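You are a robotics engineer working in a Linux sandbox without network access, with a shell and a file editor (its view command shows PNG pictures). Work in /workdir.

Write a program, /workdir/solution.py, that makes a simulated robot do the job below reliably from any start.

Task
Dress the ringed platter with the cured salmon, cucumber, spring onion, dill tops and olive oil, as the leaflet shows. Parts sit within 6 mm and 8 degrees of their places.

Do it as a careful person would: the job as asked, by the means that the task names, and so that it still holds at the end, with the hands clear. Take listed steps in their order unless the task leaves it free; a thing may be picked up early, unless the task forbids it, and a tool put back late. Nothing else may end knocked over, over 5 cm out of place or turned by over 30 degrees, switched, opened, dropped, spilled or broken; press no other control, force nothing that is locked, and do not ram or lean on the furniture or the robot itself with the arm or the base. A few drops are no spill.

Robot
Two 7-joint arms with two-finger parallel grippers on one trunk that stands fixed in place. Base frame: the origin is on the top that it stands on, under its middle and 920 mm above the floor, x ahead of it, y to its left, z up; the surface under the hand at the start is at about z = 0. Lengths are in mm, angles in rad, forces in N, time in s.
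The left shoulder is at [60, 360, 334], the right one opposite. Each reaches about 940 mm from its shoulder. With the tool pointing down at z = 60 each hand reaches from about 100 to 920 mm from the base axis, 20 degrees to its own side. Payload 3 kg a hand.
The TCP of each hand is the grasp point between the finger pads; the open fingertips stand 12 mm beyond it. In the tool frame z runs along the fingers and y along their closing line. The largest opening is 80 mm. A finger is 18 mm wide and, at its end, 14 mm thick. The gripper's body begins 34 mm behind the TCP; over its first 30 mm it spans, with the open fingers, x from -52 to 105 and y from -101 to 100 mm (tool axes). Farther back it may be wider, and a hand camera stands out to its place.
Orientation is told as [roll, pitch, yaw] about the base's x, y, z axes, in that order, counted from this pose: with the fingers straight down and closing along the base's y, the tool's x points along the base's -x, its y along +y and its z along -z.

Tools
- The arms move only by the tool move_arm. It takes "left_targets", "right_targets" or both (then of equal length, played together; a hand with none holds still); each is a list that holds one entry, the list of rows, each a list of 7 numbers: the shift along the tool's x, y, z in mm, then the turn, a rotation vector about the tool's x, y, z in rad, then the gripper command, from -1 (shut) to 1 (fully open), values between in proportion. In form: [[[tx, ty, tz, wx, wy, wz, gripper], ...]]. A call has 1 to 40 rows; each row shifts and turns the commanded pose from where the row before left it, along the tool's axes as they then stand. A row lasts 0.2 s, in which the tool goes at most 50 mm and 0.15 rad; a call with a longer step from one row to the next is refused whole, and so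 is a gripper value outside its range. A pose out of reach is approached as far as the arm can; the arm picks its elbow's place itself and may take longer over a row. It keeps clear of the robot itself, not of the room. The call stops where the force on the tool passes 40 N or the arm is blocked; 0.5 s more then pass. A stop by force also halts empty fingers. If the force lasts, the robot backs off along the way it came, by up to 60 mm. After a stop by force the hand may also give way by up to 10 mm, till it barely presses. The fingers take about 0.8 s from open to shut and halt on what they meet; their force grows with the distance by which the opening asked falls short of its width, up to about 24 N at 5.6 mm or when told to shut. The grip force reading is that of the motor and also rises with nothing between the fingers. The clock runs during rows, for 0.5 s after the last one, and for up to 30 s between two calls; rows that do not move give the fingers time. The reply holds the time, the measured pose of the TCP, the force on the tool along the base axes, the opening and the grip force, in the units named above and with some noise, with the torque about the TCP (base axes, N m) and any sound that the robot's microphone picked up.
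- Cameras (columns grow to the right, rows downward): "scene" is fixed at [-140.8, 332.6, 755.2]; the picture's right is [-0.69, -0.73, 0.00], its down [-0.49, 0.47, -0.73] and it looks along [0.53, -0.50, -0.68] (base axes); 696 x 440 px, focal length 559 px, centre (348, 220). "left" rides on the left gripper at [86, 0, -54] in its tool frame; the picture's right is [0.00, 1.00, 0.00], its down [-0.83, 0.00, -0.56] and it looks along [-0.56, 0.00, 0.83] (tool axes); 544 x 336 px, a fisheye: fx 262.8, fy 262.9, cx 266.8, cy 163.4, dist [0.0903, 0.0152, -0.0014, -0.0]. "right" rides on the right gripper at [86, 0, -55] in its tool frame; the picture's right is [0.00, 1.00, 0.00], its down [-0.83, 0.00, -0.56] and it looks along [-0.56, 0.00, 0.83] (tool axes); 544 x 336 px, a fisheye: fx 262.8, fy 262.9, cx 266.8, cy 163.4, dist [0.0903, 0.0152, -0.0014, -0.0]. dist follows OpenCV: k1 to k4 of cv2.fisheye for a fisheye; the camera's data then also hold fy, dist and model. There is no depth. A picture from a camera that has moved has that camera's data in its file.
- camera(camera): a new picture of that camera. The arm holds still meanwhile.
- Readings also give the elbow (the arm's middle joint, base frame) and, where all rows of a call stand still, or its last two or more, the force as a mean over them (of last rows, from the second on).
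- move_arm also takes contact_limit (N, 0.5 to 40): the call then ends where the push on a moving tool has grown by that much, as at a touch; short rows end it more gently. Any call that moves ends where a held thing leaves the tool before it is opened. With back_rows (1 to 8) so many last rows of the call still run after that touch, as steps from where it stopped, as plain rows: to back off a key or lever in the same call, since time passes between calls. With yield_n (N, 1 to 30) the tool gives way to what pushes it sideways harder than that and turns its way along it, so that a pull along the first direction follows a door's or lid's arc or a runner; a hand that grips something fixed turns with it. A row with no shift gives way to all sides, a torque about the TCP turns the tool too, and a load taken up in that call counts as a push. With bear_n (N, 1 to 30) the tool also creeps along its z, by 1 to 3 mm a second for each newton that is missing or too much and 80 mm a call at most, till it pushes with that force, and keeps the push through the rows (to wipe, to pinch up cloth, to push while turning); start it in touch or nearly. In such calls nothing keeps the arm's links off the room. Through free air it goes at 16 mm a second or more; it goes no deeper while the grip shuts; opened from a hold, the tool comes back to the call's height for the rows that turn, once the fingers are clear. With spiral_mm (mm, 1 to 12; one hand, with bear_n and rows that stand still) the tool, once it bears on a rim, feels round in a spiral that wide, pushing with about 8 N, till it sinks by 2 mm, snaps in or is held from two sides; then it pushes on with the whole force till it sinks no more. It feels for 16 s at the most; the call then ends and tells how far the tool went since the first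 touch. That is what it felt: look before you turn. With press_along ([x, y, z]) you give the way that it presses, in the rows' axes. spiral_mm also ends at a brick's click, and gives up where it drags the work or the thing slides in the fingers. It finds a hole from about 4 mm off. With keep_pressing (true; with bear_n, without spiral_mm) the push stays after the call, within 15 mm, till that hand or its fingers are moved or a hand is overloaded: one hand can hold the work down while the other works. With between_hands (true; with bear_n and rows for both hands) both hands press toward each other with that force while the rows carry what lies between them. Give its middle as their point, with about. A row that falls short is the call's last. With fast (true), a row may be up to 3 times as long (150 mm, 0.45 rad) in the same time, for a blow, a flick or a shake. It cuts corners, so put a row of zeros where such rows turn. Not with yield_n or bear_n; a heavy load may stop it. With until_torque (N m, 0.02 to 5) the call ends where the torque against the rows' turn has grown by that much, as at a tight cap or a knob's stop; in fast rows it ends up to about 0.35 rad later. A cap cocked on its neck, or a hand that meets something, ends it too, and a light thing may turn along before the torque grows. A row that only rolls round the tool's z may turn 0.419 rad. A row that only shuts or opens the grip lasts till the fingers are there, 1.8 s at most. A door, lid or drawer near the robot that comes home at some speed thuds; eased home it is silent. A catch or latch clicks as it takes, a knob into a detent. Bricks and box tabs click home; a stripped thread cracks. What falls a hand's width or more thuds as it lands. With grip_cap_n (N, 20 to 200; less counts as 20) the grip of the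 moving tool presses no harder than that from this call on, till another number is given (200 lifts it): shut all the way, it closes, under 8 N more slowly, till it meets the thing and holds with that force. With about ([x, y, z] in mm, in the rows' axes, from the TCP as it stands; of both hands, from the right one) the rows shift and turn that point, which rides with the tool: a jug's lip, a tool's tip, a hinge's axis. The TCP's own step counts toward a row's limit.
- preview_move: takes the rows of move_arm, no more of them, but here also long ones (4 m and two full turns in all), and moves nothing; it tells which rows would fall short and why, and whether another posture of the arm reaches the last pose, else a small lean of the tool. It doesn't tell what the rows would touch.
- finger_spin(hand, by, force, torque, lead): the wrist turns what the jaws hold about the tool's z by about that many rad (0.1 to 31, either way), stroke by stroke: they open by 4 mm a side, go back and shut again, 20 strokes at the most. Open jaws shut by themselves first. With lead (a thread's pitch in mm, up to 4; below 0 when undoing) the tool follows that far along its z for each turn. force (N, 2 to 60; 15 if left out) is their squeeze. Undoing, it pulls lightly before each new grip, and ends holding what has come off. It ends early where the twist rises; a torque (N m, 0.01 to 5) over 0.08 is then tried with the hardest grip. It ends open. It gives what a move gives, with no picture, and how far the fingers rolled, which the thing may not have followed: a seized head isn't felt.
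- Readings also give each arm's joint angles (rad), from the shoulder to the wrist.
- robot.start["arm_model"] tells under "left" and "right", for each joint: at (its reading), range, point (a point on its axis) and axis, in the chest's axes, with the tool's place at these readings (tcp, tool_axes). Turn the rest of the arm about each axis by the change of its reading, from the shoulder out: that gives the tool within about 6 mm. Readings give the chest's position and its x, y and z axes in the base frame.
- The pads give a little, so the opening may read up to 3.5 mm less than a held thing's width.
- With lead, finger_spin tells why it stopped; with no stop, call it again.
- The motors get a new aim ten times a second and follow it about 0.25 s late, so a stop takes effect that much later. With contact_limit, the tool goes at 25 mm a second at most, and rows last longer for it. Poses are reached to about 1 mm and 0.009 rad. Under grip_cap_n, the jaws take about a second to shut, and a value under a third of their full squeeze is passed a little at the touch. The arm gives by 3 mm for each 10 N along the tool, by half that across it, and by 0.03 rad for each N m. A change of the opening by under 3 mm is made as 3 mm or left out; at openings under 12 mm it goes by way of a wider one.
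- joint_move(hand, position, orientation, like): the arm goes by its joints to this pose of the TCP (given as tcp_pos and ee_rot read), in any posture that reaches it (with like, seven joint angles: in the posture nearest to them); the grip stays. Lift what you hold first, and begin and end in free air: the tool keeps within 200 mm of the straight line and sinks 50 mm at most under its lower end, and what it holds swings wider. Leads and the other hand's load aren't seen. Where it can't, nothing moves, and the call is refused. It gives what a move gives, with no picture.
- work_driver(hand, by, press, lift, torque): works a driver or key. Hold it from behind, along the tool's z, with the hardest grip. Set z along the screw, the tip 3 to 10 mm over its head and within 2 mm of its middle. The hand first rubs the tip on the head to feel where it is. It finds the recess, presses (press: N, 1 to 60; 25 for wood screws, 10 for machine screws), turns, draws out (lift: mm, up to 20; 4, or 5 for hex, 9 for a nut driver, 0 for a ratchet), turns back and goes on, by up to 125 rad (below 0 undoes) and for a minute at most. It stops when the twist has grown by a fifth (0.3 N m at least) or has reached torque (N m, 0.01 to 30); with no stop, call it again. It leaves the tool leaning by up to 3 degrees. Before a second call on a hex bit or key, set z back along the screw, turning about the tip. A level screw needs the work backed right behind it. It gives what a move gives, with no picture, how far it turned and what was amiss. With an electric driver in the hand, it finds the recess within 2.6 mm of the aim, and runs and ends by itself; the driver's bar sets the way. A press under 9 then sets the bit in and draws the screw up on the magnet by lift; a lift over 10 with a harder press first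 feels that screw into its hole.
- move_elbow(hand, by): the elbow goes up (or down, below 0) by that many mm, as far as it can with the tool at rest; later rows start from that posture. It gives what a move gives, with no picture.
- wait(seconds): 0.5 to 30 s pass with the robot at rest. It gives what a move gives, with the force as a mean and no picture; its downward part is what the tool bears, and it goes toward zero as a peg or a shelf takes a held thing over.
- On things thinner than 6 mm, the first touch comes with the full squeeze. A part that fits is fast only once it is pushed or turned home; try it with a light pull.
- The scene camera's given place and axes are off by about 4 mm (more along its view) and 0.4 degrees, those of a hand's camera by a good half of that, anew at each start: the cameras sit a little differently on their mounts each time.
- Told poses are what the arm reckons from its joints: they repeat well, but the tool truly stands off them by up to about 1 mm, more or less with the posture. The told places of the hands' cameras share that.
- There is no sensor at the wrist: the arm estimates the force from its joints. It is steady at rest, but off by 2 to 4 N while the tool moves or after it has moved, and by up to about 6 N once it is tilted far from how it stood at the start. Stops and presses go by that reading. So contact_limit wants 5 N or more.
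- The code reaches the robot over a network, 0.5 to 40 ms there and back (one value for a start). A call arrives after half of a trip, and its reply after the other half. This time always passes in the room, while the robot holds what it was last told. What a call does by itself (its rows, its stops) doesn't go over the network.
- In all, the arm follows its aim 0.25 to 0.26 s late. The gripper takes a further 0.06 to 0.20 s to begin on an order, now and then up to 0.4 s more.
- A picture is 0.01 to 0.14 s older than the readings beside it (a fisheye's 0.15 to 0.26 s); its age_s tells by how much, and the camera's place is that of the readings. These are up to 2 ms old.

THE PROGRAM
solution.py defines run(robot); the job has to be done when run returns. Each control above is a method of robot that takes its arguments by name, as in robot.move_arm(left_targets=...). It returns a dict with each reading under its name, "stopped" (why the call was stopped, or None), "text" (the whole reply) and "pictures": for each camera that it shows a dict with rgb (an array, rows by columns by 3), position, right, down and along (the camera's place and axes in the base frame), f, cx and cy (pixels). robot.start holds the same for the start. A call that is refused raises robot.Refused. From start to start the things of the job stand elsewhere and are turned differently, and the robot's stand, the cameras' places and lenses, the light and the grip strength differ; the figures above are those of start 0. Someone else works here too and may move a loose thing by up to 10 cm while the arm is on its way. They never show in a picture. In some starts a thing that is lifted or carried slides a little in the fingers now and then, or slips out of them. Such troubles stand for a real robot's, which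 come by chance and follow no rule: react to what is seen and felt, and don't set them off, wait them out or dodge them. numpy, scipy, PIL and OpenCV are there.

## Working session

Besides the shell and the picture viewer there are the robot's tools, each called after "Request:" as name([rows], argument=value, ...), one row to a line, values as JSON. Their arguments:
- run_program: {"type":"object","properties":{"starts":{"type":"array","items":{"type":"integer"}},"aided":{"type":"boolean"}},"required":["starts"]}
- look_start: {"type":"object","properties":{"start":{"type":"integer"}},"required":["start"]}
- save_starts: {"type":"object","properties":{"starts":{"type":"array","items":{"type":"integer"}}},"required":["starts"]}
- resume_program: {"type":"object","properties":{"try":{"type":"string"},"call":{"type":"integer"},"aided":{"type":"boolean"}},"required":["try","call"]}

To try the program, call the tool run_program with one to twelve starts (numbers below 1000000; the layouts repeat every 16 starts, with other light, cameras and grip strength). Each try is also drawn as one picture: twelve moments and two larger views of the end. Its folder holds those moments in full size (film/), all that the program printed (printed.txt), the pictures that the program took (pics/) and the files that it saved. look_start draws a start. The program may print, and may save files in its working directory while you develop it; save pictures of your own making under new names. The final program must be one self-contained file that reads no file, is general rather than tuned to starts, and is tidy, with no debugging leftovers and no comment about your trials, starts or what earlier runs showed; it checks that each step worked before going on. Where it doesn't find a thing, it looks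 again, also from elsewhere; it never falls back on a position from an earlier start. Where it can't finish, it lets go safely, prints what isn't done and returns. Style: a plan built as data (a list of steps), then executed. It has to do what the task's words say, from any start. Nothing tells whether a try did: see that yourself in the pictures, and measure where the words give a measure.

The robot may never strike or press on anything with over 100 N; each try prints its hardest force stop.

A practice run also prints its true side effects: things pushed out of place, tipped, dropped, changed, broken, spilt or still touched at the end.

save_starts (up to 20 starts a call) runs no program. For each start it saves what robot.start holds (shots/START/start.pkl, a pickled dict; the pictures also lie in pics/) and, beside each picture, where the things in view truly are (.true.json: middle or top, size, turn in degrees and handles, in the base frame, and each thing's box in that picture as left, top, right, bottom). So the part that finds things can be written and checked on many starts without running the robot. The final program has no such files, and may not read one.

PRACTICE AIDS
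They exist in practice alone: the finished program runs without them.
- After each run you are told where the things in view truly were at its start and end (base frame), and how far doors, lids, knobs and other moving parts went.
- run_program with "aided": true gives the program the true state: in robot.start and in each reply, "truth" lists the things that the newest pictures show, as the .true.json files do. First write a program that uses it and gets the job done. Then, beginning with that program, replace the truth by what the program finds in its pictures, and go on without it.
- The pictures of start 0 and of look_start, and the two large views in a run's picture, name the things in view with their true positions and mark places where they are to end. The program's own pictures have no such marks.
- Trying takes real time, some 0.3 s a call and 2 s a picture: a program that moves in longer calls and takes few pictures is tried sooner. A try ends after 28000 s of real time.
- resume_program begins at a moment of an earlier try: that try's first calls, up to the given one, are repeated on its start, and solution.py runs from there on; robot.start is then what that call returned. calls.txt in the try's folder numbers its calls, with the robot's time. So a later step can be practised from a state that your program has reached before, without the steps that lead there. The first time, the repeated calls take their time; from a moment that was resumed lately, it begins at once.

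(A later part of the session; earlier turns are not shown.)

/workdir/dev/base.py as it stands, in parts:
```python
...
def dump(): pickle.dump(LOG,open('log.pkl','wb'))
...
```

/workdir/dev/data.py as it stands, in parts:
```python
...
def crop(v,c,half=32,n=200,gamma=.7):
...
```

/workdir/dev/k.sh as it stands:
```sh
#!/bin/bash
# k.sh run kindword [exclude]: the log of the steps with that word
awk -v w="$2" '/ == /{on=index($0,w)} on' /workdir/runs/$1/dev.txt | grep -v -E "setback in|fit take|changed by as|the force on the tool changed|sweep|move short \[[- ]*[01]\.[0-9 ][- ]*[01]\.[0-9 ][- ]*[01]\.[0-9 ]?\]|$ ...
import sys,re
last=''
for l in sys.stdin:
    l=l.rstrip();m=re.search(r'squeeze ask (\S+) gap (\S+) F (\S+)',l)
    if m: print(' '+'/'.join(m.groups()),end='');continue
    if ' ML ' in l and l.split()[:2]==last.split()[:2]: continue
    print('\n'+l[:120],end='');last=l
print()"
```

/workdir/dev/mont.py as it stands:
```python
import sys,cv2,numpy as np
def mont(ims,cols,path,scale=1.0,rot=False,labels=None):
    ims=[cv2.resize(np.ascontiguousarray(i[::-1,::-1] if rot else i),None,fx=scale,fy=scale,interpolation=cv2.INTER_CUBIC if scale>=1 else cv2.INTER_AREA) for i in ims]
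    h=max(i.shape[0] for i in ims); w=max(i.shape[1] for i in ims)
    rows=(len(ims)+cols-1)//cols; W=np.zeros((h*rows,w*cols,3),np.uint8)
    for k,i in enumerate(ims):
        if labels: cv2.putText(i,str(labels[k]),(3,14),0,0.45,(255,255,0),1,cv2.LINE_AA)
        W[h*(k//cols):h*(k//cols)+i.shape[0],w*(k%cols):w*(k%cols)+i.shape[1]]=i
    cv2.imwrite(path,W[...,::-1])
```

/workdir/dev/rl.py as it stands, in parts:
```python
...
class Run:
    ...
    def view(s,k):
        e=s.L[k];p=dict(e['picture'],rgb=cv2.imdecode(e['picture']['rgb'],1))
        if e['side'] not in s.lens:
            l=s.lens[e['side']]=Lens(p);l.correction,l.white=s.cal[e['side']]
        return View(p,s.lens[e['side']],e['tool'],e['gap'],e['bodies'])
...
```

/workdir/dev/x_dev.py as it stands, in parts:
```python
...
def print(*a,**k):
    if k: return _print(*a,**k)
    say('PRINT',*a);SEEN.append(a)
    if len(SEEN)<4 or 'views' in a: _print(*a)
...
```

```bash
cd /workdir/dev; cat > t101.py <<'E'
import glob,re,sys
rows=[]
for f in sorted(glob.glob('/workdir/runs/0[3-9]*/dev.txt')):
    run=f.split('/')[-2]
    if run[:3]<sys.argv[1]: continue
    on=False;cur=None
    for l in open(f):
        if ' == ' in l: on='salmon' in l
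        if not on: continue
        if ' plan ' in l:
            cur=dict(run=run,plan=re.sub(r'.*plan ','',l.strip()),sq=[]);rows.append(cur)
        m=re.search(r'squeeze ask (\S+) gap (\S+) F (\S+)',l)
        if m and cur: cur['sq'].append(tuple(map(float,m.groups())))
rows=[r for r in rows if r['sq']]
print(len(rows),'grips',sum(len(r['sq']) for r in rows),'closings')
for r in rows:
    if max(s[2] for s in r['sq'])>5: print(r['run'],r['plan'],' '.join('%.1f/%.1f/%.1f'%s for s in r['sq']))
import pickle;pickle.dump(rows,open('sq.pkl','wb'))
E
python3 t101.py 045
```

```text
440 grips 1826 closings
053_start107 right Seat cost 2.3 lean 0 axis 0 h 31 off 0 w 28.0 24.0/24.6/4.2 24.0/24.1/3.9 24.0/23.3/5.6 24.0/23.3/5.7 24.0/24.1/4.0 24.0/24.1/4.0 24.0/24.1/3.3
053_start107 right StopoverTrue cost 9.8 lean 42 axis -48 h 23 off 4 w 28.0 24.0/24.8/4.9 24.0/18.7/16.6 24.0/23.9/0.0 22.5/23.9/0.0 32.0/31.9/0.0 21.0/21.2/0.1 30.5/30.2/0.0 19.5/19.9/2.4 29.0/29.0/0.0 18.0/18.5/5.5 24.0/24.6/0.1 22.5/23.5/0.1 32.0/32.5/0.1 21.0/23.5/0.0 30.5/30.4/0.0 19.5/19.5/3.3 24.0/23.5/0.1 22.5/23.5/0.1 32.0/31.5/0.1 21.0/21.0/2.0 30.5/30.2/0.0 19.5/19.9/2.4 29.0/29.0/0.0 18.0/14.5/22.3 24.0/23.5/0.1 22.5/23.1/0.0 32.0/31.9/0.1 21.0/22.1/0.1 30.5/30.0/0.2 19.5/19.9/0.1 29.0/29.0/0.0 18.0/18.9/0.1 27.5/27.1/0.1 16.5/16.8/3.3 24.0/23.7/0.0 22.5/24.1/0.0 32.0/32.1/0.0 21.0/22.7/0.0 30.5/30.7/0.1 19.5/21.0/0.0 29.0/29.2/0.0 18.0/19.1/0.2 27.5/27.1/0.0 16.5/17.0/3.1
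053_start130 right Seat cost 2.6 lean -0 axis 0 h 31 off 0 w 28.0 24.0/24.6/4.7 24.0/24.6/4.6 24.0/24.6/4.7 24.0/24.2/4.8 24.0/24.6/5.0 24.0/24.6/5.3 24.0/24.4/4.9
053_start130 left Seat cost 2.6 lean 0 axis -0 h 31 off 0 w 28.0 24.0/24.6/4.9 24.0/24.9/4.6 24.0/24.9/4.5 24.0/25.1/4.2 24.0/24.9/4.4 24.0/24.4/5.4 24.0/24.4/5.7
053_start130 right StopoverTrue cost 10.1 lean 42 axis -48 h 23 off 4 w 28.0 24.0/24.6/4.9 24.0/24.9/5.4 24.0/24.9/5.4 24.0/25.1/4.4 24.0/24.9/5.0 24.0/25.1/3.8 24.0/24.9/4.7
053_start130 right Seat cost 3.6 lean 12 axis 12 h 34 off 4 w 28.0 24.0/24.6/4.5 24.0/24.6/4.5 24.0/24.4/5.1 24.0/24.4/4.9 24.0/24.4/4.5 24.0/24.4/4.4 24.0/24.2/5.3
053_start131 right Seat cost 2.6 lean 0 axis 0 h 31 off 0 w 28.0 24.0/24.4/4.5 24.0/23.2/2.5 22.5/22.9/3.0 32.0/31.9/0.1 21.0/17.4/21.2 24.0/23.9/0.1 22.5/24.4/0.0 32.0/32.4/0.0 21.0/22.9/0.1 30.5/31.0/0.0 19.5/19.6/5.2 24.0/23.6/0.0 22.5/22.8/0.6 32.0/31.8/0.1 21.0/21.7/3.4 24.0/24.2/0.0 22.5/22.8/1.0 32.0/31.8/0.0 21.0/21.5/2.4 30.5/30.4/0.2 19.5/16.3/23.1 24.0/24.4/0.0 22.5/22.4/0.0 32.0/32.4/0.1 21.0/22.6/0.1 30.5/30.6/0.1 19.5/19.8/0.1 29.0/28.8/0.1 18.0/17.5/29.6 24.0/24.0/0.1 22.5/24.0/0.1 32.0/32.0/0.1 21.0/21.0/0.0 30.5/31.0/0.0 19.5/21.0/0.1 29.0/29.0/0.0 18.0/15.4/25.0
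053_start131 right Seat cost 3.1 lean -0 axis 0 h 31 off 0 w 28.0 24.0/24.6/4.9 24.0/23.6/5.9 24.0/24.7/4.0 24.0/19.0/17.1 24.0/24.2/0.0 22.5/23.0/2.6 32.0/32.2/0.0 21.0/17.0/20.0 24.0/23.8/0.1 22.5/22.2/0.0 32.0/32.2/0.1 21.0/21.4/0.4 30.5/30.4/0.0 19.5/15.6/20.5 24.0/23.8/0.1 22.5/22.1/0.0 32.0/32.2/0.1 21.0/21.2/0.1 30.5/30.2/0.0 19.5/20.0/2.6 29.0/29.0/0.0 18.0/17.9/4.1
053_start131 right Seat cost 4.1 lean -12 axis -12 h 34 off 4 w 28.0 24.0/19.3/18.1 24.0/24.1/1.0 22.5/22.8/2.3 32.0/31.7/0.0 21.0/21.8/4.0 24.0/24.2/1.2 22.5/22.8/2.3 32.0/31.8/0.0 21.0/21.8/3.5 24.0/23.8/0.3 22.5/22.3/2.7 32.0/32.3/0.1 21.0/21.8/3.9 24.0/23.9/0.4 22.5/22.6/3.5 24.0/22.7/3.4 24.0/24.2/0.9 22.5/22.9/2.4 32.0/31.8/0.1 21.0/21.2/5.2
053_start132 right Seat cost 4.1 lean -12 axis -12 h 34 off 4 w 28.0 24.0/20.2/17.7 24.0/24.6/2.8 22.5/20.8/22.6 24.0/24.0/0.3 22.5/23.0/2.2 32.0/32.0/0.1 21.0/21.1/5.7 24.0/24.3/0.1 22.5/21.4/3.7 24.0/24.0/0.1 22.5/23.0/2.2 32.0/32.0/0.0 21.0/21.1/4.2 24.0/24.0/0.1 22.5/23.0/3.1 24.0/24.0/0.1 22.5/21.1/2.5 31.4/31.0/0.0 20.4/17.3/19.3
053_start132 right Seat cost 3.6 lean -0 axis -0 h 31 off 0 w 28.0 24.0/19.5/15.2 24.0/24.3/0.2 22.5/22.7/4.7 24.0/24.3/0.0 22.5/23.0/1.8 32.0/32.0/0.0 21.0/21.1/3.9 24.0/24.0/0.0 22.5/23.0/2.6 32.0/32.0/0.1 21.0/21.1/3.5 24.0/23.7/0.0 22.5/21.4/3.8 24.0/24.0/0.0 22.5/23.0/2.9 32.0/32.0/0.1 21.0/21.8/2.5 30.5/31.0/0.1 19.5/16.6/18.8 24.0/24.0/0.0 22.5/22.1/0.1 32.0/32.0/0.0 21.0/21.1/0.0 30.5/30.1/0.0 19.5/19.8/1.9 29.0/28.8/0.0 18.0/18.9/3.8
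053_start132 right Seat cost 7.0 lean 54 axis 54 h 34 off 4 w 28.0 24.0/20.5/17.0 24.0/23.7/2.7 22.5/22.7/6.1 24.0/22.7/2.6 22.0/20.5/2.2 30.8/31.4/0.0 19.8/20.2/7.9 24.0/24.6/0.0 22.5/21.4/3.4 24.0/24.0/0.0 22.5/21.8/3.3 24.0/24.0/0.1 22.5/21.8/3.8 24.0/24.0/0.1 22.5/21.4/3.5
053_start133 left Seat cost 3.4 lean 12 axis 12 h 34 off 4 w 28.0 24.0/24.4/5.3 24.0/25.0/4.6 24.0/24.6/4.6 24.0/24.9/3.7 24.0/23.6/11.2 24.0/25.7/0.0 22.5/22.9/11.4 24.0/23.4/0.4 22.5/22.7/2.0 32.0/31.6/0.0 21.0/21.7/2.5 30.5/30.7/0.2 19.5/20.6/4.4
053_start134 right Seat cost 7.0 lean 54 axis 54 h 34 off 4 w 28.0 24.0/25.4/3.0 22.5/24.1/6.6 24.0/25.4/3.9 24.0/25.4/3.2 24.0/24.8/5.2 24.0/25.1/3.7 24.0/25.1/4.1 24.0/25.1/3.2
053_start134 right Seat cost 3.5 lean 0 axis -0 h 31 off 0 w 28.0 24.0/24.8/4.3 24.0/25.1/3.5 24.0/25.4/3.3 24.0/25.4/3.3 24.0/25.1/2.5 22.5/23.4/6.0 24.0/25.1/2.5 22.5/22.8/0.7 32.0/32.0/0.0 21.0/21.8/5.2 24.0/24.8/2.4 22.5/22.1/6.9
053_start135 right Seat cost 2.6 lean 0 axis 0 h 31 off 0 w 28.0 24.0/20.7/14.7 24.0/24.6/1.7 22.5/22.6/19.1 24.0/24.2/1.1 22.5/23.0/4.3 24.0/22.6/1.9 32.9/32.8/0.1 21.9/19.1/16.0 24.0/23.8/1.2 22.5/22.6/3.5 24.0/24.6/0.3 22.5/23.0/1.6 32.0/32.0/0.0 21.0/21.8/5.0 24.0/24.2/0.9 22.5/23.0/1.9 32.0/32.0/0.1 21.0/21.8/3.3
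053_start135 right StopoverTrue cost 10.8 lean 36 axis -54 h 23 off 4 w 28.0 24.0/25.4/5.0 24.0/25.0/8.9 24.0/24.6/1.7 22.5/23.4/4.5 24.0/24.2/2.7 22.5/23.4/4.9 24.0/24.6/2.3 22.5/22.6/7.3 24.0/24.2/0.0 22.5/23.4/1.6 32.0/32.4/0.0 21.0/21.8/4.4 24.0/24.6/1.5 22.5/23.4/5.2
053_start135 right StopoverTrue cost 14.0 lean 36 axis -54 h 23 off 4 w 28.0 24.0/24.6/0.5 22.5/23.0/2.3 32.0/32.0/0.1 21.0/21.4/4.9 24.0/24.6/0.0 22.5/21.8/17.8 24.0/24.2/0.0 22.5/23.0/2.7 32.0/32.0/0.1 21.0/21.8/2.6 30.5/30.8/0.0 19.5/29.2/0.0 29.0/28.5/0.0 18.0/19.5/5.7 24.0/24.2/0.1 22.5/23.0/1.9 32.0/32.0/0.1 21.0/21.8/1.9 30.5/30.8/0.0 19.5/17.6/19.2 24.0/23.8/0.1 22.5/22.6/0.1 32.0/32.0/0.1 21.0/21.4/2.1 30.5/30.4/0.0 19.5/20.3/4.2 24.0/23.8/0.0 22.5/22.6/0.1 32.0/32.0/0.1 21.0/21.4/2.1 30.5/30.4/0.0 19.5/20.3/3.4 24.0/23.8/0.1 22.5/23.0/0.1 32.0/32.0/0.1 21.0/21.4/2.0 30.5/30.8/0.0 19.5/20.3/3.7
053_start135 left Seat cost 2.7 lean -15 axis 0 h 31 off 0 w 28.0 24.0/25.0/2.5 22.5/24.2/5.1 24.0/25.0/2.8 22.5/23.0/6.3 24.0/25.0/3.0 22.5/23.8/4.2 24.0/24.2/0.0 22.5/24.2/5.3 24.0/23.8/4.1 24.0/21.1/15.8 24.0/25.0/3.4
053_start135 right Seat cost 2.6 lean 0 axis 0 h 31 off 0 w 28.0 24.0/20.7/15.8 24.0/23.8/6.7 24.0/22.2/4.0 24.0/23.4/3.1 24.0/23.0/3.1 24.0/25.0/2.3 22.5/23.0/3.3 24.0/25.0/3.0 22.5/23.0/3.5
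053_start136 right Seat cost 2.5 lean 0 axis 0 h 31 off 0 w 28.0 24.0/20.5/16.9 24.0/24.7/3.3 24.0/25.1/3.9 24.0/20.1/15.4 24.0/24.3/0.0 22.5/23.2/4.3 24.0/25.1/3.0 22.5/23.6/3.0 32.0/31.5/0.0 21.0/21.3/9.1 24.0/24.3/0.0 22.5/23.2/1.8 32.0/32.3/0.2 21.0/21.3/3.2
053_start136 right Seat cost 2.6 lean 0 axis 0 h 31 off 0 w 28.0 24.0/20.1/15.3 24.0/20.1/15.2 24.0/24.3/1.3 22.5/23.6/2.5 32.0/32.3/0.1 21.0/20.5/23.4 24.0/23.9/0.1 22.5/22.4/1.6 32.0/31.5/0.1 21.0/21.3/4.0 24.0/23.9/0.0 22.5/22.4/1.0 32.0/31.5/0.0 21.0/21.3/3.9 24.0/23.9/0.0 22.5/22.4/1.1 32.0/31.5/0.1 21.0/21.7/2.6 30.5/30.4/0.1 19.5/20.5/6.0 24.0/24.3/0.0 22.5/22.4/1.3 32.0/31.5/0.0 21.0/21.7/3.0 30.5/30.8/0.0 19.5/17.5/21.4
053_start136 right Seat cost 4.3 lean -15 axis -36 h 34 off 0 w 28.0 24.0/24.3/10.3 24.0/20.9/17.2 24.0/20.9/17.8 24.0/20.5/17.4 24.0/24.7/2.7 22.5/22.4/20.1 24.0/24.3/2.5 22.5/23.6/3.5 24.0/24.7/2.1 22.5/22.8/9.9
053_start136 right Seat cost 2.5 lean 0 axis 0 h 31 off 0 w 28.0 24.0/23.6/0.0 22.5/19.8/18.1 24.0/23.9/0.1 22.5/20.5/20.8 24.0/23.9/0.0 22.5/19.8/18.2 24.0/23.9/0.0 22.5/21.7/3.5 24.0/23.9/0.1 22.5/22.8/1.4 32.0/31.9/0.1 21.0/22.0/2.4 30.5/30.0/0.0 19.5/17.5/20.6 24.0/23.9/0.0 22.5/22.4/0.6 32.0/32.3/0.1 21.0/17.1/16.0 24.0/24.3/0.0 22.5/22.4/0.0 32.0/31.5/0.0 21.0/19.8/22.7
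053_start136 right Seat cost 2.5 lean 0 axis 0 h 31 off 0 w 28.0 24.0/24.3/0.0 22.5/22.8/1.2 32.0/31.9/0.1 21.0/21.7/3.4 24.0/24.3/0.0 22.5/22.8/1.9 32.0/31.9/0.0 21.0/22.0/3.5 24.0/23.6/0.0 22.5/22.8/1.0 32.0/31.9/0.2 21.0/21.7/2.1 30.5/30.8/0.1 19.5/20.1/2.0 29.0/29.3/0.1 18.0/19.4/8.9 24.0/23.9/0.1 22.5/22.8/0.1 32.0/31.9/0.1 21.0/21.7/2.7 30.5/30.8/0.1 19.5/19.8/9.5 24.0/23.6/0.0 22.5/22.8/0.0 32.0/31.9/0.0 21.0/20.1/17.4 24.0/23.9/0.1 22.5/22.8/0.0 32.0/31.5/0.0 21.0/21.7/2.5 30.5/30.8/0.1 19.5/19.8/3.6 24.0/24.3/0.1 22.5/22.4/0.0 32.0/32.3/0.1 21.0/17.9/17.5
053_start136 right Seat cost 2.5 lean 12 axis -0 h 31 off 0 w 28.0 24.0/23.9/0.1 22.5/22.8/8.7 24.0/24.3/0.2 22.5/23.6/4.1 24.0/24.3/0.0 22.5/23.6/4.2 24.0/24.3/1.1 22.5/23.2/2.2 32.0/31.9/0.2 21.0/18.6/20.1 24.0/24.3/0.1 22.5/22.8/1.0 32.0/31.9/0.2 21.0/21.3/4.0 24.0/23.9/0.0 22.5/22.8/1.2 32.0/31.9/0.1 21.0/22.0/2.4 30.5/30.0/0.1 19.5/20.5/5.4 24.0/24.3/0.1 22.5/22.8/2.7 32.0/31.9/0.1 21.0/21.7/1.7 30.5/30.8/0.1 19.5/20.1/5.7
053_start137 right Seat cost 3.6 lean 12 axis 12 h 34 off 4 w 28.0 24.0/24.4/4.3 24.0/24.4/5.7 24.0/24.1/0.1 22.5/23.9/0.0 32.0/31.9/0.2 21.0/21.1/3.6 24.0/24.1/0.0 22.5/23.9/0.2 32.0/31.9/0.1 21.0/21.1/3.3 24.0/24.1/0.1 22.5/24.1/0.1 32.0/32.0/0.0 21.0/21.1/3.0 30.5/30.0/0.0 19.5/19.4/11.5 24.0/24.3/0.0 22.5/22.5/0.0 32.0/31.5/0.0 21.0/21.3/0.0 30.5/30.3/0.0 19.5/19.8/0.1 29.0/28.9/0.1 18.0/18.1/0.2 27.5/27.2/0.1 16.5/16.6/3.9 24.0/23.7/0.0 22.5/24.6/0.0 32.0/31.7/0.1 21.0/21.8/0.2 30.5/30.9/0.1 19.5/20.9/0.1 29.0/28.9/0.1 18.0/18.5/0.2 27.5/27.4/0.0 16.5/16.4/4.8
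053_start137 right StopoverTrue cost 10.1 lean 42 axis -48 h 23 off 4 w 28.0 24.0/24.7/5.3 24.0/24.8/4.9 24.0/24.7/5.0 24.0/24.8/4.4 24.0/25.0/4.2 24.0/25.0/4.8 24.0/25.1/4.7
053_start137 right Seat cost 5.1 lean -18 axis -18 h 34 off 4 w 28.0 24.0/25.0/4.1 24.0/24.6/4.5 24.0/24.6/5.2 24.0/24.4/4.8 24.0/24.4/4.2 24.0/24.6/4.3 24.0/24.4/4.4
053_start138 right Seat cost 2.6 lean 0 axis 0 h 31 off 0 w 28.0 24.0/19.9/3.0 30.2/30.4/0.0 19.2/19.9/7.4 24.0/24.2/0.0 22.5/17.9/19.9 24.0/24.6/0.1 22.5/23.4/0.1 32.0/32.4/0.0 21.0/23.4/0.1 30.5/30.4/0.1 19.5/19.5/5.1 24.0/24.6/0.1 22.5/23.4/0.0 32.0/31.6/0.1 21.0/20.7/1.6 30.5/30.0/0.0 19.5/19.1/3.4 24.0/24.2/0.0 22.5/21.4/0.8 31.7/31.6/0.1 20.7/19.1/3.8 24.0/23.8/0.0 22.5/24.2/0.0 32.0/32.4/0.0 21.0/22.2/0.0 30.5/30.0/0.1 19.5/19.1/3.4 24.0/24.2/0.0 22.5/23.0/0.1 32.0/32.4/0.0 21.0/22.2/0.0 30.5/30.4/0.0 19.5/19.1/4.2
053_start138 left Seat cost 2.5 lean 0 axis -0 h 31 off 0 w 28.0 24.0/24.6/5.5 24.0/25.0/5.5 24.0/23.0/2.9 22.3/21.8/3.3 24.0/24.2/0.2 22.5/21.8/2.3 32.0/32.0/0.0 21.0/16.4/21.8 24.0/24.6/0.0 22.5/23.4/0.0 32.0/31.6/0.2 21.0/19.5/3.3 24.0/23.8/0.1 22.5/24.2/0.0 32.0/32.4/0.1 21.0/22.2/0.0 30.5/30.0/0.1 19.5/19.1/3.3 24.0/24.6/0.0 22.5/23.8/0.1 32.0/32.0/0.0 21.0/21.8/0.0 30.5/30.8/0.2 19.5/19.1/3.4
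053_start138 right Seat cost 5.1 lean 9 axis -0 h 31 off 4 w 28.0 24.0/25.0/6.4 24.0/25.7/5.4 24.0/25.4/6.2 24.0/25.7/4.6 24.0/25.4/4.8 24.0/25.4/5.1 24.0/25.0/5.6
053_start138 right Seat cost 3.0 lean -0 axis 0 h 31 off 0 w 28.0 24.0/25.0/4.9 24.0/25.0/5.5 24.0/24.6/6.2 24.0/25.0/4.6 24.0/25.0/4.7 24.0/25.0/5.3 24.0/25.0/5.4
053_start139 right Seat cost 2.4 lean 0 axis 0 h 31 off 0 w 28.0 24.0/24.6/5.1 24.0/24.6/5.7 24.0/24.6/5.4 24.0/24.6/5.4 24.0/24.9/4.4 24.0/25.1/3.4 24.0/25.3/3.8
053_start139 right Seat cost 4.3 lean -18 axis -18 h 34 off 4 w 28.0 24.0/25.1/5.8 24.0/25.1/5.6 24.0/25.3/5.0 24.0/25.1/5.4 24.0/25.1/5.0 24.0/25.3/4.5 24.0/25.3/4.4
053_start139 right StopoverTrue cost 9.8 lean 42 axis -48 h 23 off 4 w 28.0 24.0/24.9/7.3 24.0/24.6/2.5 22.5/23.3/5.1 24.0/24.4/0.0 22.5/23.1/3.3 24.0/23.1/3.5 24.0/24.4/3.3 24.0/24.6/1.5 22.5/23.1/3.2 24.0/24.4/1.9 22.5/22.9/2.9 32.0/31.9/0.1 21.0/22.2/5.1
053_start139 right Seat cost 2.4 lean -10 axis -0 h 31 off 0 w 28.0 24.0/24.9/4.3 24.0/24.9/4.1 24.0/24.9/3.7 24.0/25.3/4.4 24.0/25.1/5.2 24.0/25.1/3.9 24.0/25.3/5.3
053_start98 right StopoverTrue cost 10.1 lean 42 axis -48 h 23 off 4 w 28.0 24.0/24.8/5.7 24.0/24.8/5.6 24.0/24.9/5.7 24.0/24.9/4.5 24.0/24.9/5.4 24.0/24.9/5.4 24.0/24.9/5.0
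053_start98 right Seat cost 2.8 lean 0 axis 0 h 31 off 0 w 28.0 24.0/24.8/4.6 24.0/24.9/4.8 24.0/24.9/4.8 24.0/25.0/4.9 24.0/18.8/19.5 24.0/23.4/0.8 22.5/21.6/3.7 24.0/24.2/1.0 22.5/22.8/2.6 32.0/31.8/0.0 21.0/21.2/4.3
055_start150 right Seat cost 3.5 lean 12 axis 12 h 34 off 4 w 28.0 27.7/27.7/0.0 27.1/27.2/1.3 26.8/26.7/0.8 26.4/23.2/16.7 27.2/27.5/1.4
057_start152 right Seat cost 4.1 lean -15 axis -36 h 34 off 0 w 28.0 27.7/25.5/25.8 28.5/28.3/0.1 28.0/28.3/0.1 27.5/27.6/1.1 27.2/25.5/2.1
057_start160 right StopoverTrue cost 9.8 lean 48 axis -42 h 23 off 4 w 28.0 27.7/28.2/0.1 27.2/22.9/11.4 28.0/28.5/1.3 27.7/28.2/1.6
057_start167 left Seat cost 2.5 lean -0 axis -0 h 31 off 0 w 28.0 27.7/27.6/0.0 27.2/27.6/0.0 26.7/26.9/0.7 26.2/26.4/1.3 25.9/21.4/12.2 26.7/27.1/0.1 26.2/26.4/0.2 25.7/25.9/1.0 25.4/25.7/0.1 24.9/25.4/2.3
057_start167 right Seat cost 3.6 lean 12 axis 12 h 34 off 4 w 28.0 27.7/28.1/0.7 27.2/27.6/0.8 26.9/26.9/1.1 26.5/25.4/19.9 27.3/27.4/0.0 26.8/26.6/0.6 26.3/24.7/2.0
058_start164 right Seat cost 4.3 lean -12 axis -12 h 34 off 4 w 28.0 27.7/27.7/0.0 27.2/27.2/1.3 26.9/27.2/0.1 26.4/26.5/0.9 26.0/23.4/15.6 26.8/27.2/0.0 26.3/26.3/0.1 25.8/26.3/0.1 25.4/25.6/0.4 24.9/25.0/1.2
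058_start165 left Seat cost 2.4 lean 0 axis 0 h 31 off 0 w 28.0 27.7/27.8/1.3 27.3/27.5/0.1 26.9/27.0/1.2 26.5/26.5/0.1 26.0/23.0/17.5 26.8/26.8/0.1 26.3/26.5/0.1 25.8/26.0/1.3
058_start166 right Seat cost 2.8 lean 0 axis 0 h 31 off 0 w 28.0 27.7/24.4/14.2 28.5/28.9/0.1 28.0/28.1/0.1 27.5/28.1/0.0 27.0/27.3/0.8 26.7/26.8/0.3 26.2/26.6/1.2 25.8/26.2/1.4
058_start168 right Seat cost 2.6 lean 0 axis 0 h 31 off 0 w 28.0 27.7/28.1/0.2 27.2/27.3/0.4 26.7/26.6/1.4 26.4/22.1/20.5 27.2/27.1/0.0 26.7/27.1/0.2 26.2/26.1/0.1 25.7/26.1/0.0 25.2/25.1/0.2 24.7/25.2/0.3 24.2/24.6/1.4
058_start183 right Seat cost 2.6 lean 0 axis 0 h 31 off 0 w 28.0 27.7/27.8/1.2 27.3/23.4/20.5 28.1/28.1/0.1 27.7/28.1/0.0 27.2/27.3/0.5 26.7/26.5/0.8 26.3/25.5/3.8
059_start178 right Seat cost 2.5 lean 0 axis 0 h 31 off 0 w 28.0 27.7/27.9/0.0 27.2/27.4/0.9 26.9/27.0/1.0 26.5/22.4/12.7 27.3/27.6/1.8
059_start181 right Seat cost 2.8 lean 0 axis 0 h 31 off 0 w 28.0 27.7/27.5/0.8 27.3/24.1/18.4 28.1/27.9/0.1 27.7/27.9/0.1 27.2/27.3/0.0 26.7/25.2/2.4
059_start181 left Seat cost 2.9 lean -6 axis -6 h 31 off 0 w 28.0 27.7/27.7/1.2 27.3/24.4/17.9 28.1/28.3/0.0 27.7/27.7/1.1 27.3/25.8/2.6
059_start184 right Seat cost 4.3 lean -14 axis -36 h 34 off 0 w 28.0 27.7/26.2/23.7 28.5/28.5/0.0 28.0/27.8/0.5 27.5/26.0/3.4
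059_start185 right Seat cost 2.8 lean -0 axis 0 h 31 off 0 w 28.0 27.7/28.1/0.1 27.2/27.4/0.9 26.9/26.9/1.1 26.5/26.5/0.8 26.2/23.4/14.7 27.0/27.3/1.8
060_start189 right Seat cost 2.6 lean 0 axis 0 h 31 off 0 w 28.0 27.7/27.5/1.0 27.3/25.7/5.8
060_start198 right Seat cost 2.4 lean 0 axis 0 h 31 off 0 w 28.0 27.7/27.7/1.0 27.3/27.7/0.0 26.9/27.0/1.2 26.5/25.9/0.1 26.0/25.6/6.1 26.8/27.4/0.2 26.3/26.6/0.5 25.8/25.9/1.0 25.5/25.9/1.5
061_start209 right Seat cost 4.2 lean -12 axis -12 h 34 off 4 w 28.0 27.7/27.6/1.1 27.3/27.6/0.3 26.9/27.0/1.0 26.5/22.6/17.6 27.3/27.2/0.0 26.8/27.2/0.0 26.3/26.4/0.9 26.0/24.8/3.5
061_start213 right Seat cost 2.6 lean 0 axis 0 h 31 off 0 w 28.0 27.7/27.8/1.1 27.3/23.2/15.0 28.1/28.1/0.1 27.7/28.1/0.0 27.2/27.4/0.4 26.7/26.7/1.1 26.3/25.3/2.9
061_start213 right Seat cost 2.9 lean 0 axis 0 h 31 off 0 w 28.0 27.7/28.1/1.0 27.3/27.4/0.8 27.0/23.0/16.0 27.8/27.6/0.0 27.3/27.6/0.1 26.8/26.9/0.8 26.5/24.8/2.2
061_start216 right Seat cost 3.9 lean -15 axis -36 h 34 off 0 w 28.0 27.7/27.6/1.0 27.3/25.6/6.0 28.1/26.5/2.4
061_start218 right Seat cost 2.3 lean 0 axis 0 h 31 off 0 w 28.0 27.7/27.5/0.7 27.2/27.2/1.2 26.9/24.8/5.7
062_start207 right Seat cost 2.7 lean 0 axis 0 h 31 off 0 w 28.0 27.7/27.7/1.4 27.3/27.7/0.4 26.9/22.4/14.4 27.7/27.7/1.1 27.3/26.0/2.3
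062_start209 right Seat cost 4.2 lean -12 axis -12 h 34 off 4 w 28.0 27.7/27.8/0.9 27.3/27.2/0.8 27.0/23.8/19.8 27.8/27.6/0.2 27.3/27.6/0.1 26.8/26.8/0.8 26.5/26.8/0.3 26.0/26.2/1.3
062_start213 right Seat cost 2.6 lean 0 axis 0 h 31 off 0 w 28.0 27.7/27.8/1.1 27.3/23.0/15.5 28.1/28.3/0.1 27.7/27.6/1.0 27.3/27.6/0.1 26.8/27.1/0.8 26.5/26.5/1.4
062_start213 left Seat cost 2.4 lean 0 axis 0 h 31 off 0 w 28.0 27.7/27.6/1.2 27.3/23.0/15.1 28.1/27.6/0.1 27.7/27.6/0.1 27.2/27.1/1.0 26.8/25.3/2.1
062_start213 left Seat cost 2.8 lean -6 axis -6 h 31 off 0 w 28.0 27.7/27.8/0.1 27.2/27.4/0.8 26.9/22.8/15.7 27.7/27.6/0.1 27.2/27.6/0.0 26.7/26.9/0.3 26.2/26.0/1.1 25.8/24.4/23.0 26.6/26.7/0.2 26.2/26.0/1.1
063_start213 left Seat cost 2.4 lean 0 axis 0 h 31 off 0 w 28.0 27.7/27.8/1.5 27.3/23.7/17.5 28.1/27.6/0.0 27.7/27.6/0.2 27.2/27.1/0.8 26.8/26.9/1.6
064_start226 right Seat cost 3.0 lean 0 axis 0 h 31 off 0 w 28.0 27.7/28.1/0.8 27.3/27.4/0.9 27.0/21.6/17.2 27.8/28.1/0.1 27.3/27.0/0.0 26.8/27.0/0.2 26.3/25.9/0.6 25.8/25.9/0.2 25.4/25.6/1.6
064_start228 right Seat cost 9.4 lean 54 axis 54 h 34 off 4 w 28.0 27.7/27.9/0.2 27.2/27.3/0.3 26.7/26.7/0.9 26.4/26.7/0.0 25.9/25.8/1.1 25.5/22.2/19.4 26.3/26.4/0.1 25.8/26.1/1.6
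064_start229 right Seat cost 2.6 lean 0 axis 0 h 31 off 0 w 28.0 27.7/27.7/0.8 27.3/23.2/18.3 28.1/27.7/0.1 27.7/27.7/0.0 27.2/27.0/0.8 26.8/27.0/0.1 26.3/26.2/1.3
066_start234 left Seat cost 2.7 lean 0 axis -0 h 31 off 0 w 28.0 27.7/27.7/1.0 27.3/24.2/20.5 28.1/27.9/0.1 27.7/27.9/0.1 27.2/27.3/0.8 26.8/25.3/1.9
066_start243 right Seat cost 2.5 lean 0 axis -0 h 31 off 0 w 28.0 27.7/27.7/1.1 27.3/27.7/0.2 26.9/23.9/16.4 27.7/26.6/2.4
067_start245 left Seat cost 2.6 lean -0 axis -0 h 31 off 0 w 28.0 27.7/27.8/0.2 27.2/27.2/0.9 26.9/27.0/0.0 26.4/26.4/1.0 26.0/23.2/16.4 26.8/27.2/0.1 26.3/26.6/0.7 25.8/26.0/1.1
067_start249 right Seat cost 2.6 lean -0 axis 0 h 31 off 0 w 28.0 27.7/23.8/15.8 28.5/28.3/0.1 28.0/28.3/0.0 27.5/27.6/0.3 27.0/26.9/0.5 26.5/26.6/1.4 26.2/23.8/19.0 27.0/26.6/0.2 26.5/26.9/0.2 26.0/26.2/0.4 25.5/25.5/0.9 25.2/22.0/17.5 26.0/25.9/1.1
067_start252 left Seat cost 3.5 lean -30 axis -30 h 34 off 0 w 28.0 27.7/27.8/0.1 27.2/27.4/0.4 26.7/26.6/0.8 26.4/22.2/12.3 27.2/27.4/0.8 26.8/25.5/2.2
067_start253 left StopoverTrue cost 6.1 lean -29 axis -24 h 26 off 0 w 28.0 27.7/27.7/0.9 27.3/27.7/0.4 26.9/26.9/0.6 26.4/26.5/1.0 26.0/21.4/12.0 26.8/26.5/0.6 26.3/26.9/0.8 26.0/26.1/0.8 25.6/25.4/0.9
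067_start255 left Seat cost 3.7 lean -30 axis -30 h 34 off 0 w 28.0 27.7/27.9/1.1 27.3/27.3/0.1 26.9/26.7/0.9 26.5/22.0/18.2 27.3/27.0/0.1 26.8/27.0/0.0 26.3/26.0/1.4
```

```bash
cd /workdir/dev; ./k.sh 067_start251 "dill top on ring 3" "ML|MS|fit grip" | cut -c1-200 | head -90
```

```text
v192 == the dill top on ring 3
v195 MS [-1.7 -4.6 -0. ] 0 deg a0.61 roll [319.3 -162.8 34.1] t0 | err [-0.7 -1.8 1.1] T0
v198 inspect top [424.3 44.2 10.4] t78 | err [1.3 2.2 4.4] T78
v198 plan right StopoverFalse cost 5.5 lean 0 axis 77 h 58 off 2 w 34.8 32.7/32.9/0.0 32.1/32.2/1.0 31.7/31.8/2.1 31.3/31.5/2.6
v199 release right side 0 gap 31.5 stem y 0.2 belly -21 spin []
v202 inspect top [240.5 21.6 17.2] t77 | err [0.5 1.6 3.2] T78
v202 plan right Seat cost 2.8 lean 41 axis -36 h 58 off 4 w 32.8 31.8/31.5/0.0 31.2/31.5/0.0 30.7/31.1/1.7 30.3/30.4/2.2 29.9/30.4/2.3
v203 STOP joint_move ght hand): the held thing left the tool; the commanded pose is n
v205 ML [0.3 3.4 0.8] 8 deg a0.87 top [500.8 -213.3 186.8] t7 | err [-0.2 2.7 1.8] T8
v208 lowered d T1
v210 lowered s T0
v211 before s T0
v211 release right side -4 gap 29.7 stem y 0.1 belly -174 spin []
v214 MS [0. 1.3 0. ] 0 deg a0.62 roll [319.3 -161.5 34.1] t0 | err [-0.7 -0.5 1.1] T0
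v214 after s T0
v214 P ring 3: it does not sit in its place
v214 == the dill top on ring 3
v217 MS [0. 0. 0.] 0 deg a0.00 roll [319.3 -161.5 34.1] t0 | err [-0.7 -0.5 1.1] T0
v220 MS [0. 0. 0.] 0 deg a0.00 top [319.3 -166.6 53.9] t1 | err [-97.7 57.4 -0.1] T2
v223 GONE top [319.3 -166.6 53.9] t1 inspect
v223 inspect None None
v226 inspect top [230. -93.8 15.6] t104 | err [-1. 0.2 -3.4] T103
v226 plan left StopoverFalse cost 7.2 lean 2 axis -102 h 28 off 8 w 4.0 3.4/3.5/3.1
v227 STOP move_arm row 4 (left hand): the held thing left the tool; the commanded p
v227 STOP move_arm row 9 (left hand): the held thing left the tool; the commanded p
v227 release left side 90 gap 3.5 stem y -0.1 belly -178 spin []
v230 inspect top [242.6 -32.3 16. ] t79 | err [-1.4 -1.3 -2. ] T80
v230 plan right Seat cost 4.1 lean 43 axis -36 h 61 off 4 w 32.8 31.8/31.5/0.1 31.2/31.5/0.1 30.7/30.4/0.1 30.1/30.4/0.1 29.6/29.7/0.1 29.0/29.0/0.8 28.6/29.4/0.0 28.0/28.3/0.1 27.5/27.3/0.0 26.9/27.3
v233 ML [-5.5 -2.9 2.7] 22 deg a0.86 top [495.1 -218.6 188.2] t22 | err [0.1 11.4 4.2] T22
v236 lowered d T3
v237 P ring 3: it has shifted in the fingers
v237 == the dill top on ring 3
v239 ML [-2.4 -2. 1.7] 5 deg a0.88 top [499.6 -219.8 189.6] t5 | err [-0.4 8.2 1.6] T4
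v243 GONE top [324.6 -163.8 80.1] t0 has_grip
v244 GONE top [324.6 -163.7 80.1] t0 has_grip
v244 P ring 3: it has slipped out of the fingers
v245 GONE top [320.5 -181.3 108.7] t0 has_grip
v248 MS [0. -0.1 -0. ] 0 deg a0.59 roll [319.3 -161.6 34.1] t0 | err [-0.7 -0.6 1.1] T0
v248 after s T0
v252 search [320.5 -181.3 108.7] 16 top [320.1 -81.9 8.9] t83
v252 == the dill top on ring 3
v255 MS [0.3 -1.8 -0. ] 0 deg a0.68 roll [319.7 -163.3 34.1] t0 | err [-0.3 -2.3 1.1] T0
v258 inspect top [320. -80.9 8.5] t80 | err [3. 0.1 -1.5] T80
v258 plan right Seat cost 6.2 lean 44 axis -36 h 67 off 4 w 32.8
v259 move short [0.7 0.2 2.5] F 0.0
v259 P ring 3: the fingers met something on their way to the dill top
v259 == the dill top on ring 3
v262 MS [-0.4 0.4 -0. ] 0 deg a0.61 roll [319.2 -163. 34.1] t0 | err [-0.8 -2. 1.1] T0
v265 inspect top [571.9 16.5 10.6] t78 | err [-1.1 1.5 4.6] T78
v265 plan right Seat cost 4.6 lean 36 axis -42 h 61 off 4 w 32.8 31.8/32.2/0.0 31.2/31.1/0.0 30.7/31.1/0.0 30.1/29.7/5.9
v268 ML [-1.1 1.1 0.3] 2 deg a0.80 top [499. -214.8 186.1] t1 | err [-0. 2.2 1.1] T1
v271 lowered d T1
v273 lowered s T0
v274 before s T0
v274 release right side -1 gap 30.8 stem y 0.1 belly -174 spin []
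v277 MS [0.3 2.1 0. ] 0 deg a0.63 roll [319.5 -160.9 34.1] t0 | err [-0.5 0.1 1.1] T0
v277 after s T0
v277 P ring 3: it does not sit in its place
v277 == the dill top on ring 3
v280 MS [0. 0. 0.] 0 deg a0.00 roll [319.5 -160.9 34.1] t0 | err [-0.5 0.1 1.1] T0
v283 MS [0. 0. 0.] 0 deg a0.00 top [319.9 -167.1 53.5] t1 | err [2.9 -86.1 43.5] T80
v286 GONE top [319.9 -167.1 53.5] t1 inspect
v286 inspect None None
v289 inspect top [215.7 -219.9 9.2] t77 | err [2.7 0.1 2.2] T77
v289 plan right StopoverFalse cost 6.3 lean 0 axis 75 h 58 off 2 w 34.8 32.7/32.9/0.0 32.1/31.8/0.0 31.6/31.8/0.1 31.0/30.8/0.2 30.4/30.8/0.0 29.9/29.7/0.1 29.3/29.0/0.3 28.8/29.0/0.1 28.2/28.3/1.5 27
v290 release right side -60 gap 28.0 stem y 0.2 belly -28 spin []
v293 inspect top [241.7 19.5 17.9] t77 | err [-2.3 0.5 2.9] T77
v293 plan right Seat cost 2.7 lean 41 axis -36 h 58 off 4 w 32.8 31.8/31.8/0.0 31.2/31.1/0.1 30.7/31.1/0.1 30.1/30.1/0.0 29.6/30.1/0.0 29.0/29.0/0.0 28.4/28.0/0.4 27.9/28.3/0.3 27.3/27.6/1.1 26.9/27.3
v296 ML [1.6 3.6 1. ] 2 deg a0.84 top [502. -212.4 187.4] t2 | err [2. 5.6 0.4] T1
v299 lowered d T2
v300 STOP move_arm row 4 (right hand): the held thing left the tool; the commanded
v301 lowered s T0
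v302 before s T0
v302 release right side 9 gap 26.2 stem y -3.5 belly -179 spin []
v305 MS [-0.2 -0. -0. ] 0 deg a0.61 roll [319.3 -161. 34.1] t0 | err [-0.7 0. 1.1] T0
v305 after s T0
v305 P ring 3: it does not sit in its place
v305 == the dill top on ring 3
v308 MS [0. 0. 0.] 0 deg a0.00 roll [319.3 -161. 34.1] t0 | err [-0.7 0. 1.1] T0
v311 MS [0. 0. 0.] 0 deg a0.00 top [321.6 -164.5 54. ] t1 | err [15.6 -55.5 35. ] T78
v314 GONE top [321.6 -164.5 54. ] t1 inspect
v314 inspect None None
v317 inspect top [305.3 -112.3 16.9] t77 | err [-0.7 -3.3 -2.1] T78
v317 plan right StopoverFalse cost 9.8 lean 0 axis 74 h 59 off 6 w 34.8 32.7/32.9/0.2 32.1/31.8/0.1 31.6/31.8/0.2 31.0/31.1/0.1 30.4/30.1/0.0 29.9/30.1/0.0 29.3/29.0/0.1 28.8/29.0/0.1 28.2/28.0/0.0 27
v318 release right side -60 gap 19.9 stem y 0.9 belly 38 spin []
v321 inspect top [236.6 32.7 17.7] t77 | err [-0.4 -1.3 2.7] T77
v321 plan right Seat cost 2.6 lean 41 axis -36 h 58 off 4 w 32.8 31.8/31.8/0.0 31.2/30.8/0.2 30.7/30.8/0.0 30.1/29.7/0.0 29.6/29.7/0.0 29.0/29.0/0.0 28.4/29.0/0.0 27.9/28.3/0.1 27.3/27.6/1.3 26.9/27.3
v324 ML [1.9 4.1 0.6] 2 deg a0.84 top [501.7 -212.1 186.2] t3 | err [1.7 4.9 1.2] T2
v327 lowered d T3
```

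```bash
cd /workdir/dev; cat t24.py; sed -n 1,80p rl.py
```

```text
import sys
from rl import *
ims=[];labs=[]
for w in sys.argv[1:]:
    if '_' in w: r=Run(w);continue
    k=int(w);e=r.L[k];v=r.view(k);sc=r.scene(k);err=register(v,sc)
    H=[s for s,a in e['arms'].items() if a['load']]
    if H: a=e['arms'][H[0]];p=cooked(a['load']).moved(a['tool'])
    else: p=sc.parts[-1]
    im,to=crop(v,p.at(34),52,330)
    a,b=to(np.array([p.foot,p.at(72)]));
    for s in np.linspace(0,1,10): cv2.circle(im,tuple((a+s*(b-a)).round().astype(int).tolist()),1,(255,0,255),-1)
    ims.append(im);labs.append(w)
mont(ims,4,'../v/a.png',labels=labs)
"load the log of a dev run"
import pickle,glob,numpy as np,cv2,lib
from lib import *
from data import crop,overlay,compare
from mont import mont
np.set_printoptions(precision=1,suppress=True,linewidth=200)
KINDS={k.name:k for k in (OIL,CUP,CURL,SALMON,ONION,DILL)}
def cooked(r): return r and Part(KINDS[r[0]],r[1],r[2],step=None if r[3] is None else PLAN[r[3]])
def pp(p): return f'{p.kind.name[-4:]} {p.middle} t{p.tilt/DEG:.0f}' if p else 'None'
class Run:
    def __init__(s,name):
        s.dir=sorted(glob.glob(f'/workdir/runs/*{name}' if '_' in str(name) else f'/workdir/runs/*_start{name}'))[-1]
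        s.L,s.sc,s.cal=pickle.load(open(s.dir+'/log.pkl','rb'));s.lens={}
        for f in sorted(glob.glob(s.dir+'/log_*.pkl')): s.L+=pickle.load(open(f,'rb'))
    def view(s,k):
        e=s.L[k];p=dict(e['picture'],rgb=cv2.imdecode(e['picture']['rgb'],1))
        if e['side'] not in s.lens:
            l=s.lens[e['side']]=Lens(p);l.correction,l.white=s.cal[e['side']]
        return View(p,s.lens[e['side']],e['tool'],e['gap'],e['bodies'])
    def scene(s,k=None):
        d=dict(s.sc);d['parts']=[cooked(r) for r in (d['parts'] if k is None else s.L[k]['parts'])]
        return Scene(**{k:v for k,v in d.items() if k in Scene.__dataclass_fields__})
    def where(s,tag): return [k for k,e in enumerate(s.L) if tag in e['tag']]
    def truth(s,k,p):
        T=[t for t in s.L[k]['truth'] if t['name'][-4:]==p.kind.name[-4:] and norm(p.middle-t['centre'])<30]
        return min(T,key=lambda t:norm(p.middle-t['centre'])) if T else None
    def cook(s,k):
        "a Cook on a kinematic stand-in, in the state of view k"
        import sim
        n=int(s.dir.split('start')[-1]);rb=sim.Fake(n);rb.note=print;e=s.L[k]
        Arm.has_grip=lambda s:True;c=Cook(rb,PLAN);cols=c.scene.columns;vars(c.scene).update(vars(s.scene(k)));c.scene.columns=cols
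        for a in c.arms:
            d=e['arms'][a.side];rb.d[a.side+'_finger_gap']=d['gap'];a.read(rb.put(a.side,d['q']));a.load=cooked(d['load']);a.opening=d['opening'];a.asked_gap=min(d['gap'],80)
        return c
```

```bash
cd /workdir/dev; export OMP_NUM_THREADS=1; cat > t102.py <<'E'
import sys
from rl import *
ims=[];labs=[]
r=Run(sys.argv[1]);c=np.array(eval(sys.argv[2]),float);size=float(sys.argv[3])
for w in sys.argv[4:]:
    k=int(w);e=r.L[k];v=r.view(k)
    im,to=crop(v,c,size,330)
    ims.append(im);labs.append(w+e['side'][0])
    print(k,e['side'],e['time'],e['tag'],[(t['centre'],t['tilt'],t['yaw']) for t in e['truth'] if 'dill' in t['name']])
mont(ims,4,'../v/a.png',labels=labs)
E
python3 t102.py 067_start251 "(320,-162,55)" 70 208 210 211 212 271 273 274 275 299 301 302 303
```

```text
208 right 1312.1 ['deliver', 'plant', 'check_unshifted'] [([573.0, 15.0, 6.0], 78, 115.0), ([417.0, -224.0, 54.0], 2, -131.0), ([321.0, -163.0, 84.0], 1, -146.0)]
210 right 1322.7 ['plant', 'check_grip', 'has_grip'] [([573.0, 15.0, 6.0], 78, 115.0), ([417.0, -224.0, 54.0], 2, -131.0), ([231.0, -94.0, 19.0], 103, -140.0)]
211 right 1339.6 ['views_of_planted', 'views_round', 'views_of'] [([573.0, 15.0, 6.0], 78, 115.0), ([417.0, -224.0, 54.0], 2, -131.0), ([231.0, -94.0, 19.0], 103, -140.0)]
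212 right 1343.4 ['views_of_planted', 'views_round', 'views_of'] [([573.0, 15.0, 6.0], 78, 115.0), ([417.0, -224.0, 54.0], 2, -131.0), ([231.0, -94.0, 19.0], 103, -140.0)]
271 right 1713.5 ['deliver', 'plant', 'check_unshifted'] [([322.0, -163.0, 81.0], 1, -146.0), ([417.0, -224.0, 54.0], 3, -131.0), ([317.0, -81.0, 10.0], 80, -96.0)]
273 right 1724.0 ['plant', 'check_grip', 'has_grip'] [([213.0, -220.0, 7.0], 77, -158.0), ([417.0, -224.0, 54.0], 3, -131.0), ([317.0, -81.0, 10.0], 80, -96.0)]
274 right 1741.4 ['views_of_planted', 'views_round', 'views_of'] [([213.0, -220.0, 7.0], 77, -158.0), ([417.0, -224.0, 54.0], 3, -131.0), ([317.0, -81.0, 10.0], 80, -96.0)]
275 right 1745.2 ['views_of_planted', 'views_round', 'views_of'] [([213.0, -220.0, 7.0], 77, -158.0), ([417.0, -224.0, 54.0], 3, -131.0), ([317.0, -81.0, 10.0], 80, -96.0)]
299 right 1943.8 ['deliver', 'plant', 'check_unshifted'] [([324.0, -166.0, 82.0], 2, -74.0), ([417.0, -224.0, 54.0], 3, -131.0), ([317.0, -81.0, 10.0], 80, -96.0)]
301 right 1954.9 ['plant', 'check_grip', 'has_grip'] [([306.0, -109.0, 19.0], 78, 93.0), ([417.0, -224.0, 54.0], 3, -131.0), ([317.0, -81.0, 10.0], 80, -96.0)]
302 right 1973.7 ['views_of_planted', 'views_round', 'views_of'] [([306.0, -109.0, 19.0], 78, 93.0), ([417.0, -224.0, 54.0], 3, -131.0), ([317.0, -81.0, 10.0], 80, -96.0)]
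303 right 1977.5 ['views_of_planted', 'views_round', 'views_of'] [([306.0, -109.0, 19.0], 78, 93.0), ([417.0, -224.0, 54.0], 3, -131.0), ([317.0, -81.0, 10.0], 80, -96.0)]
```

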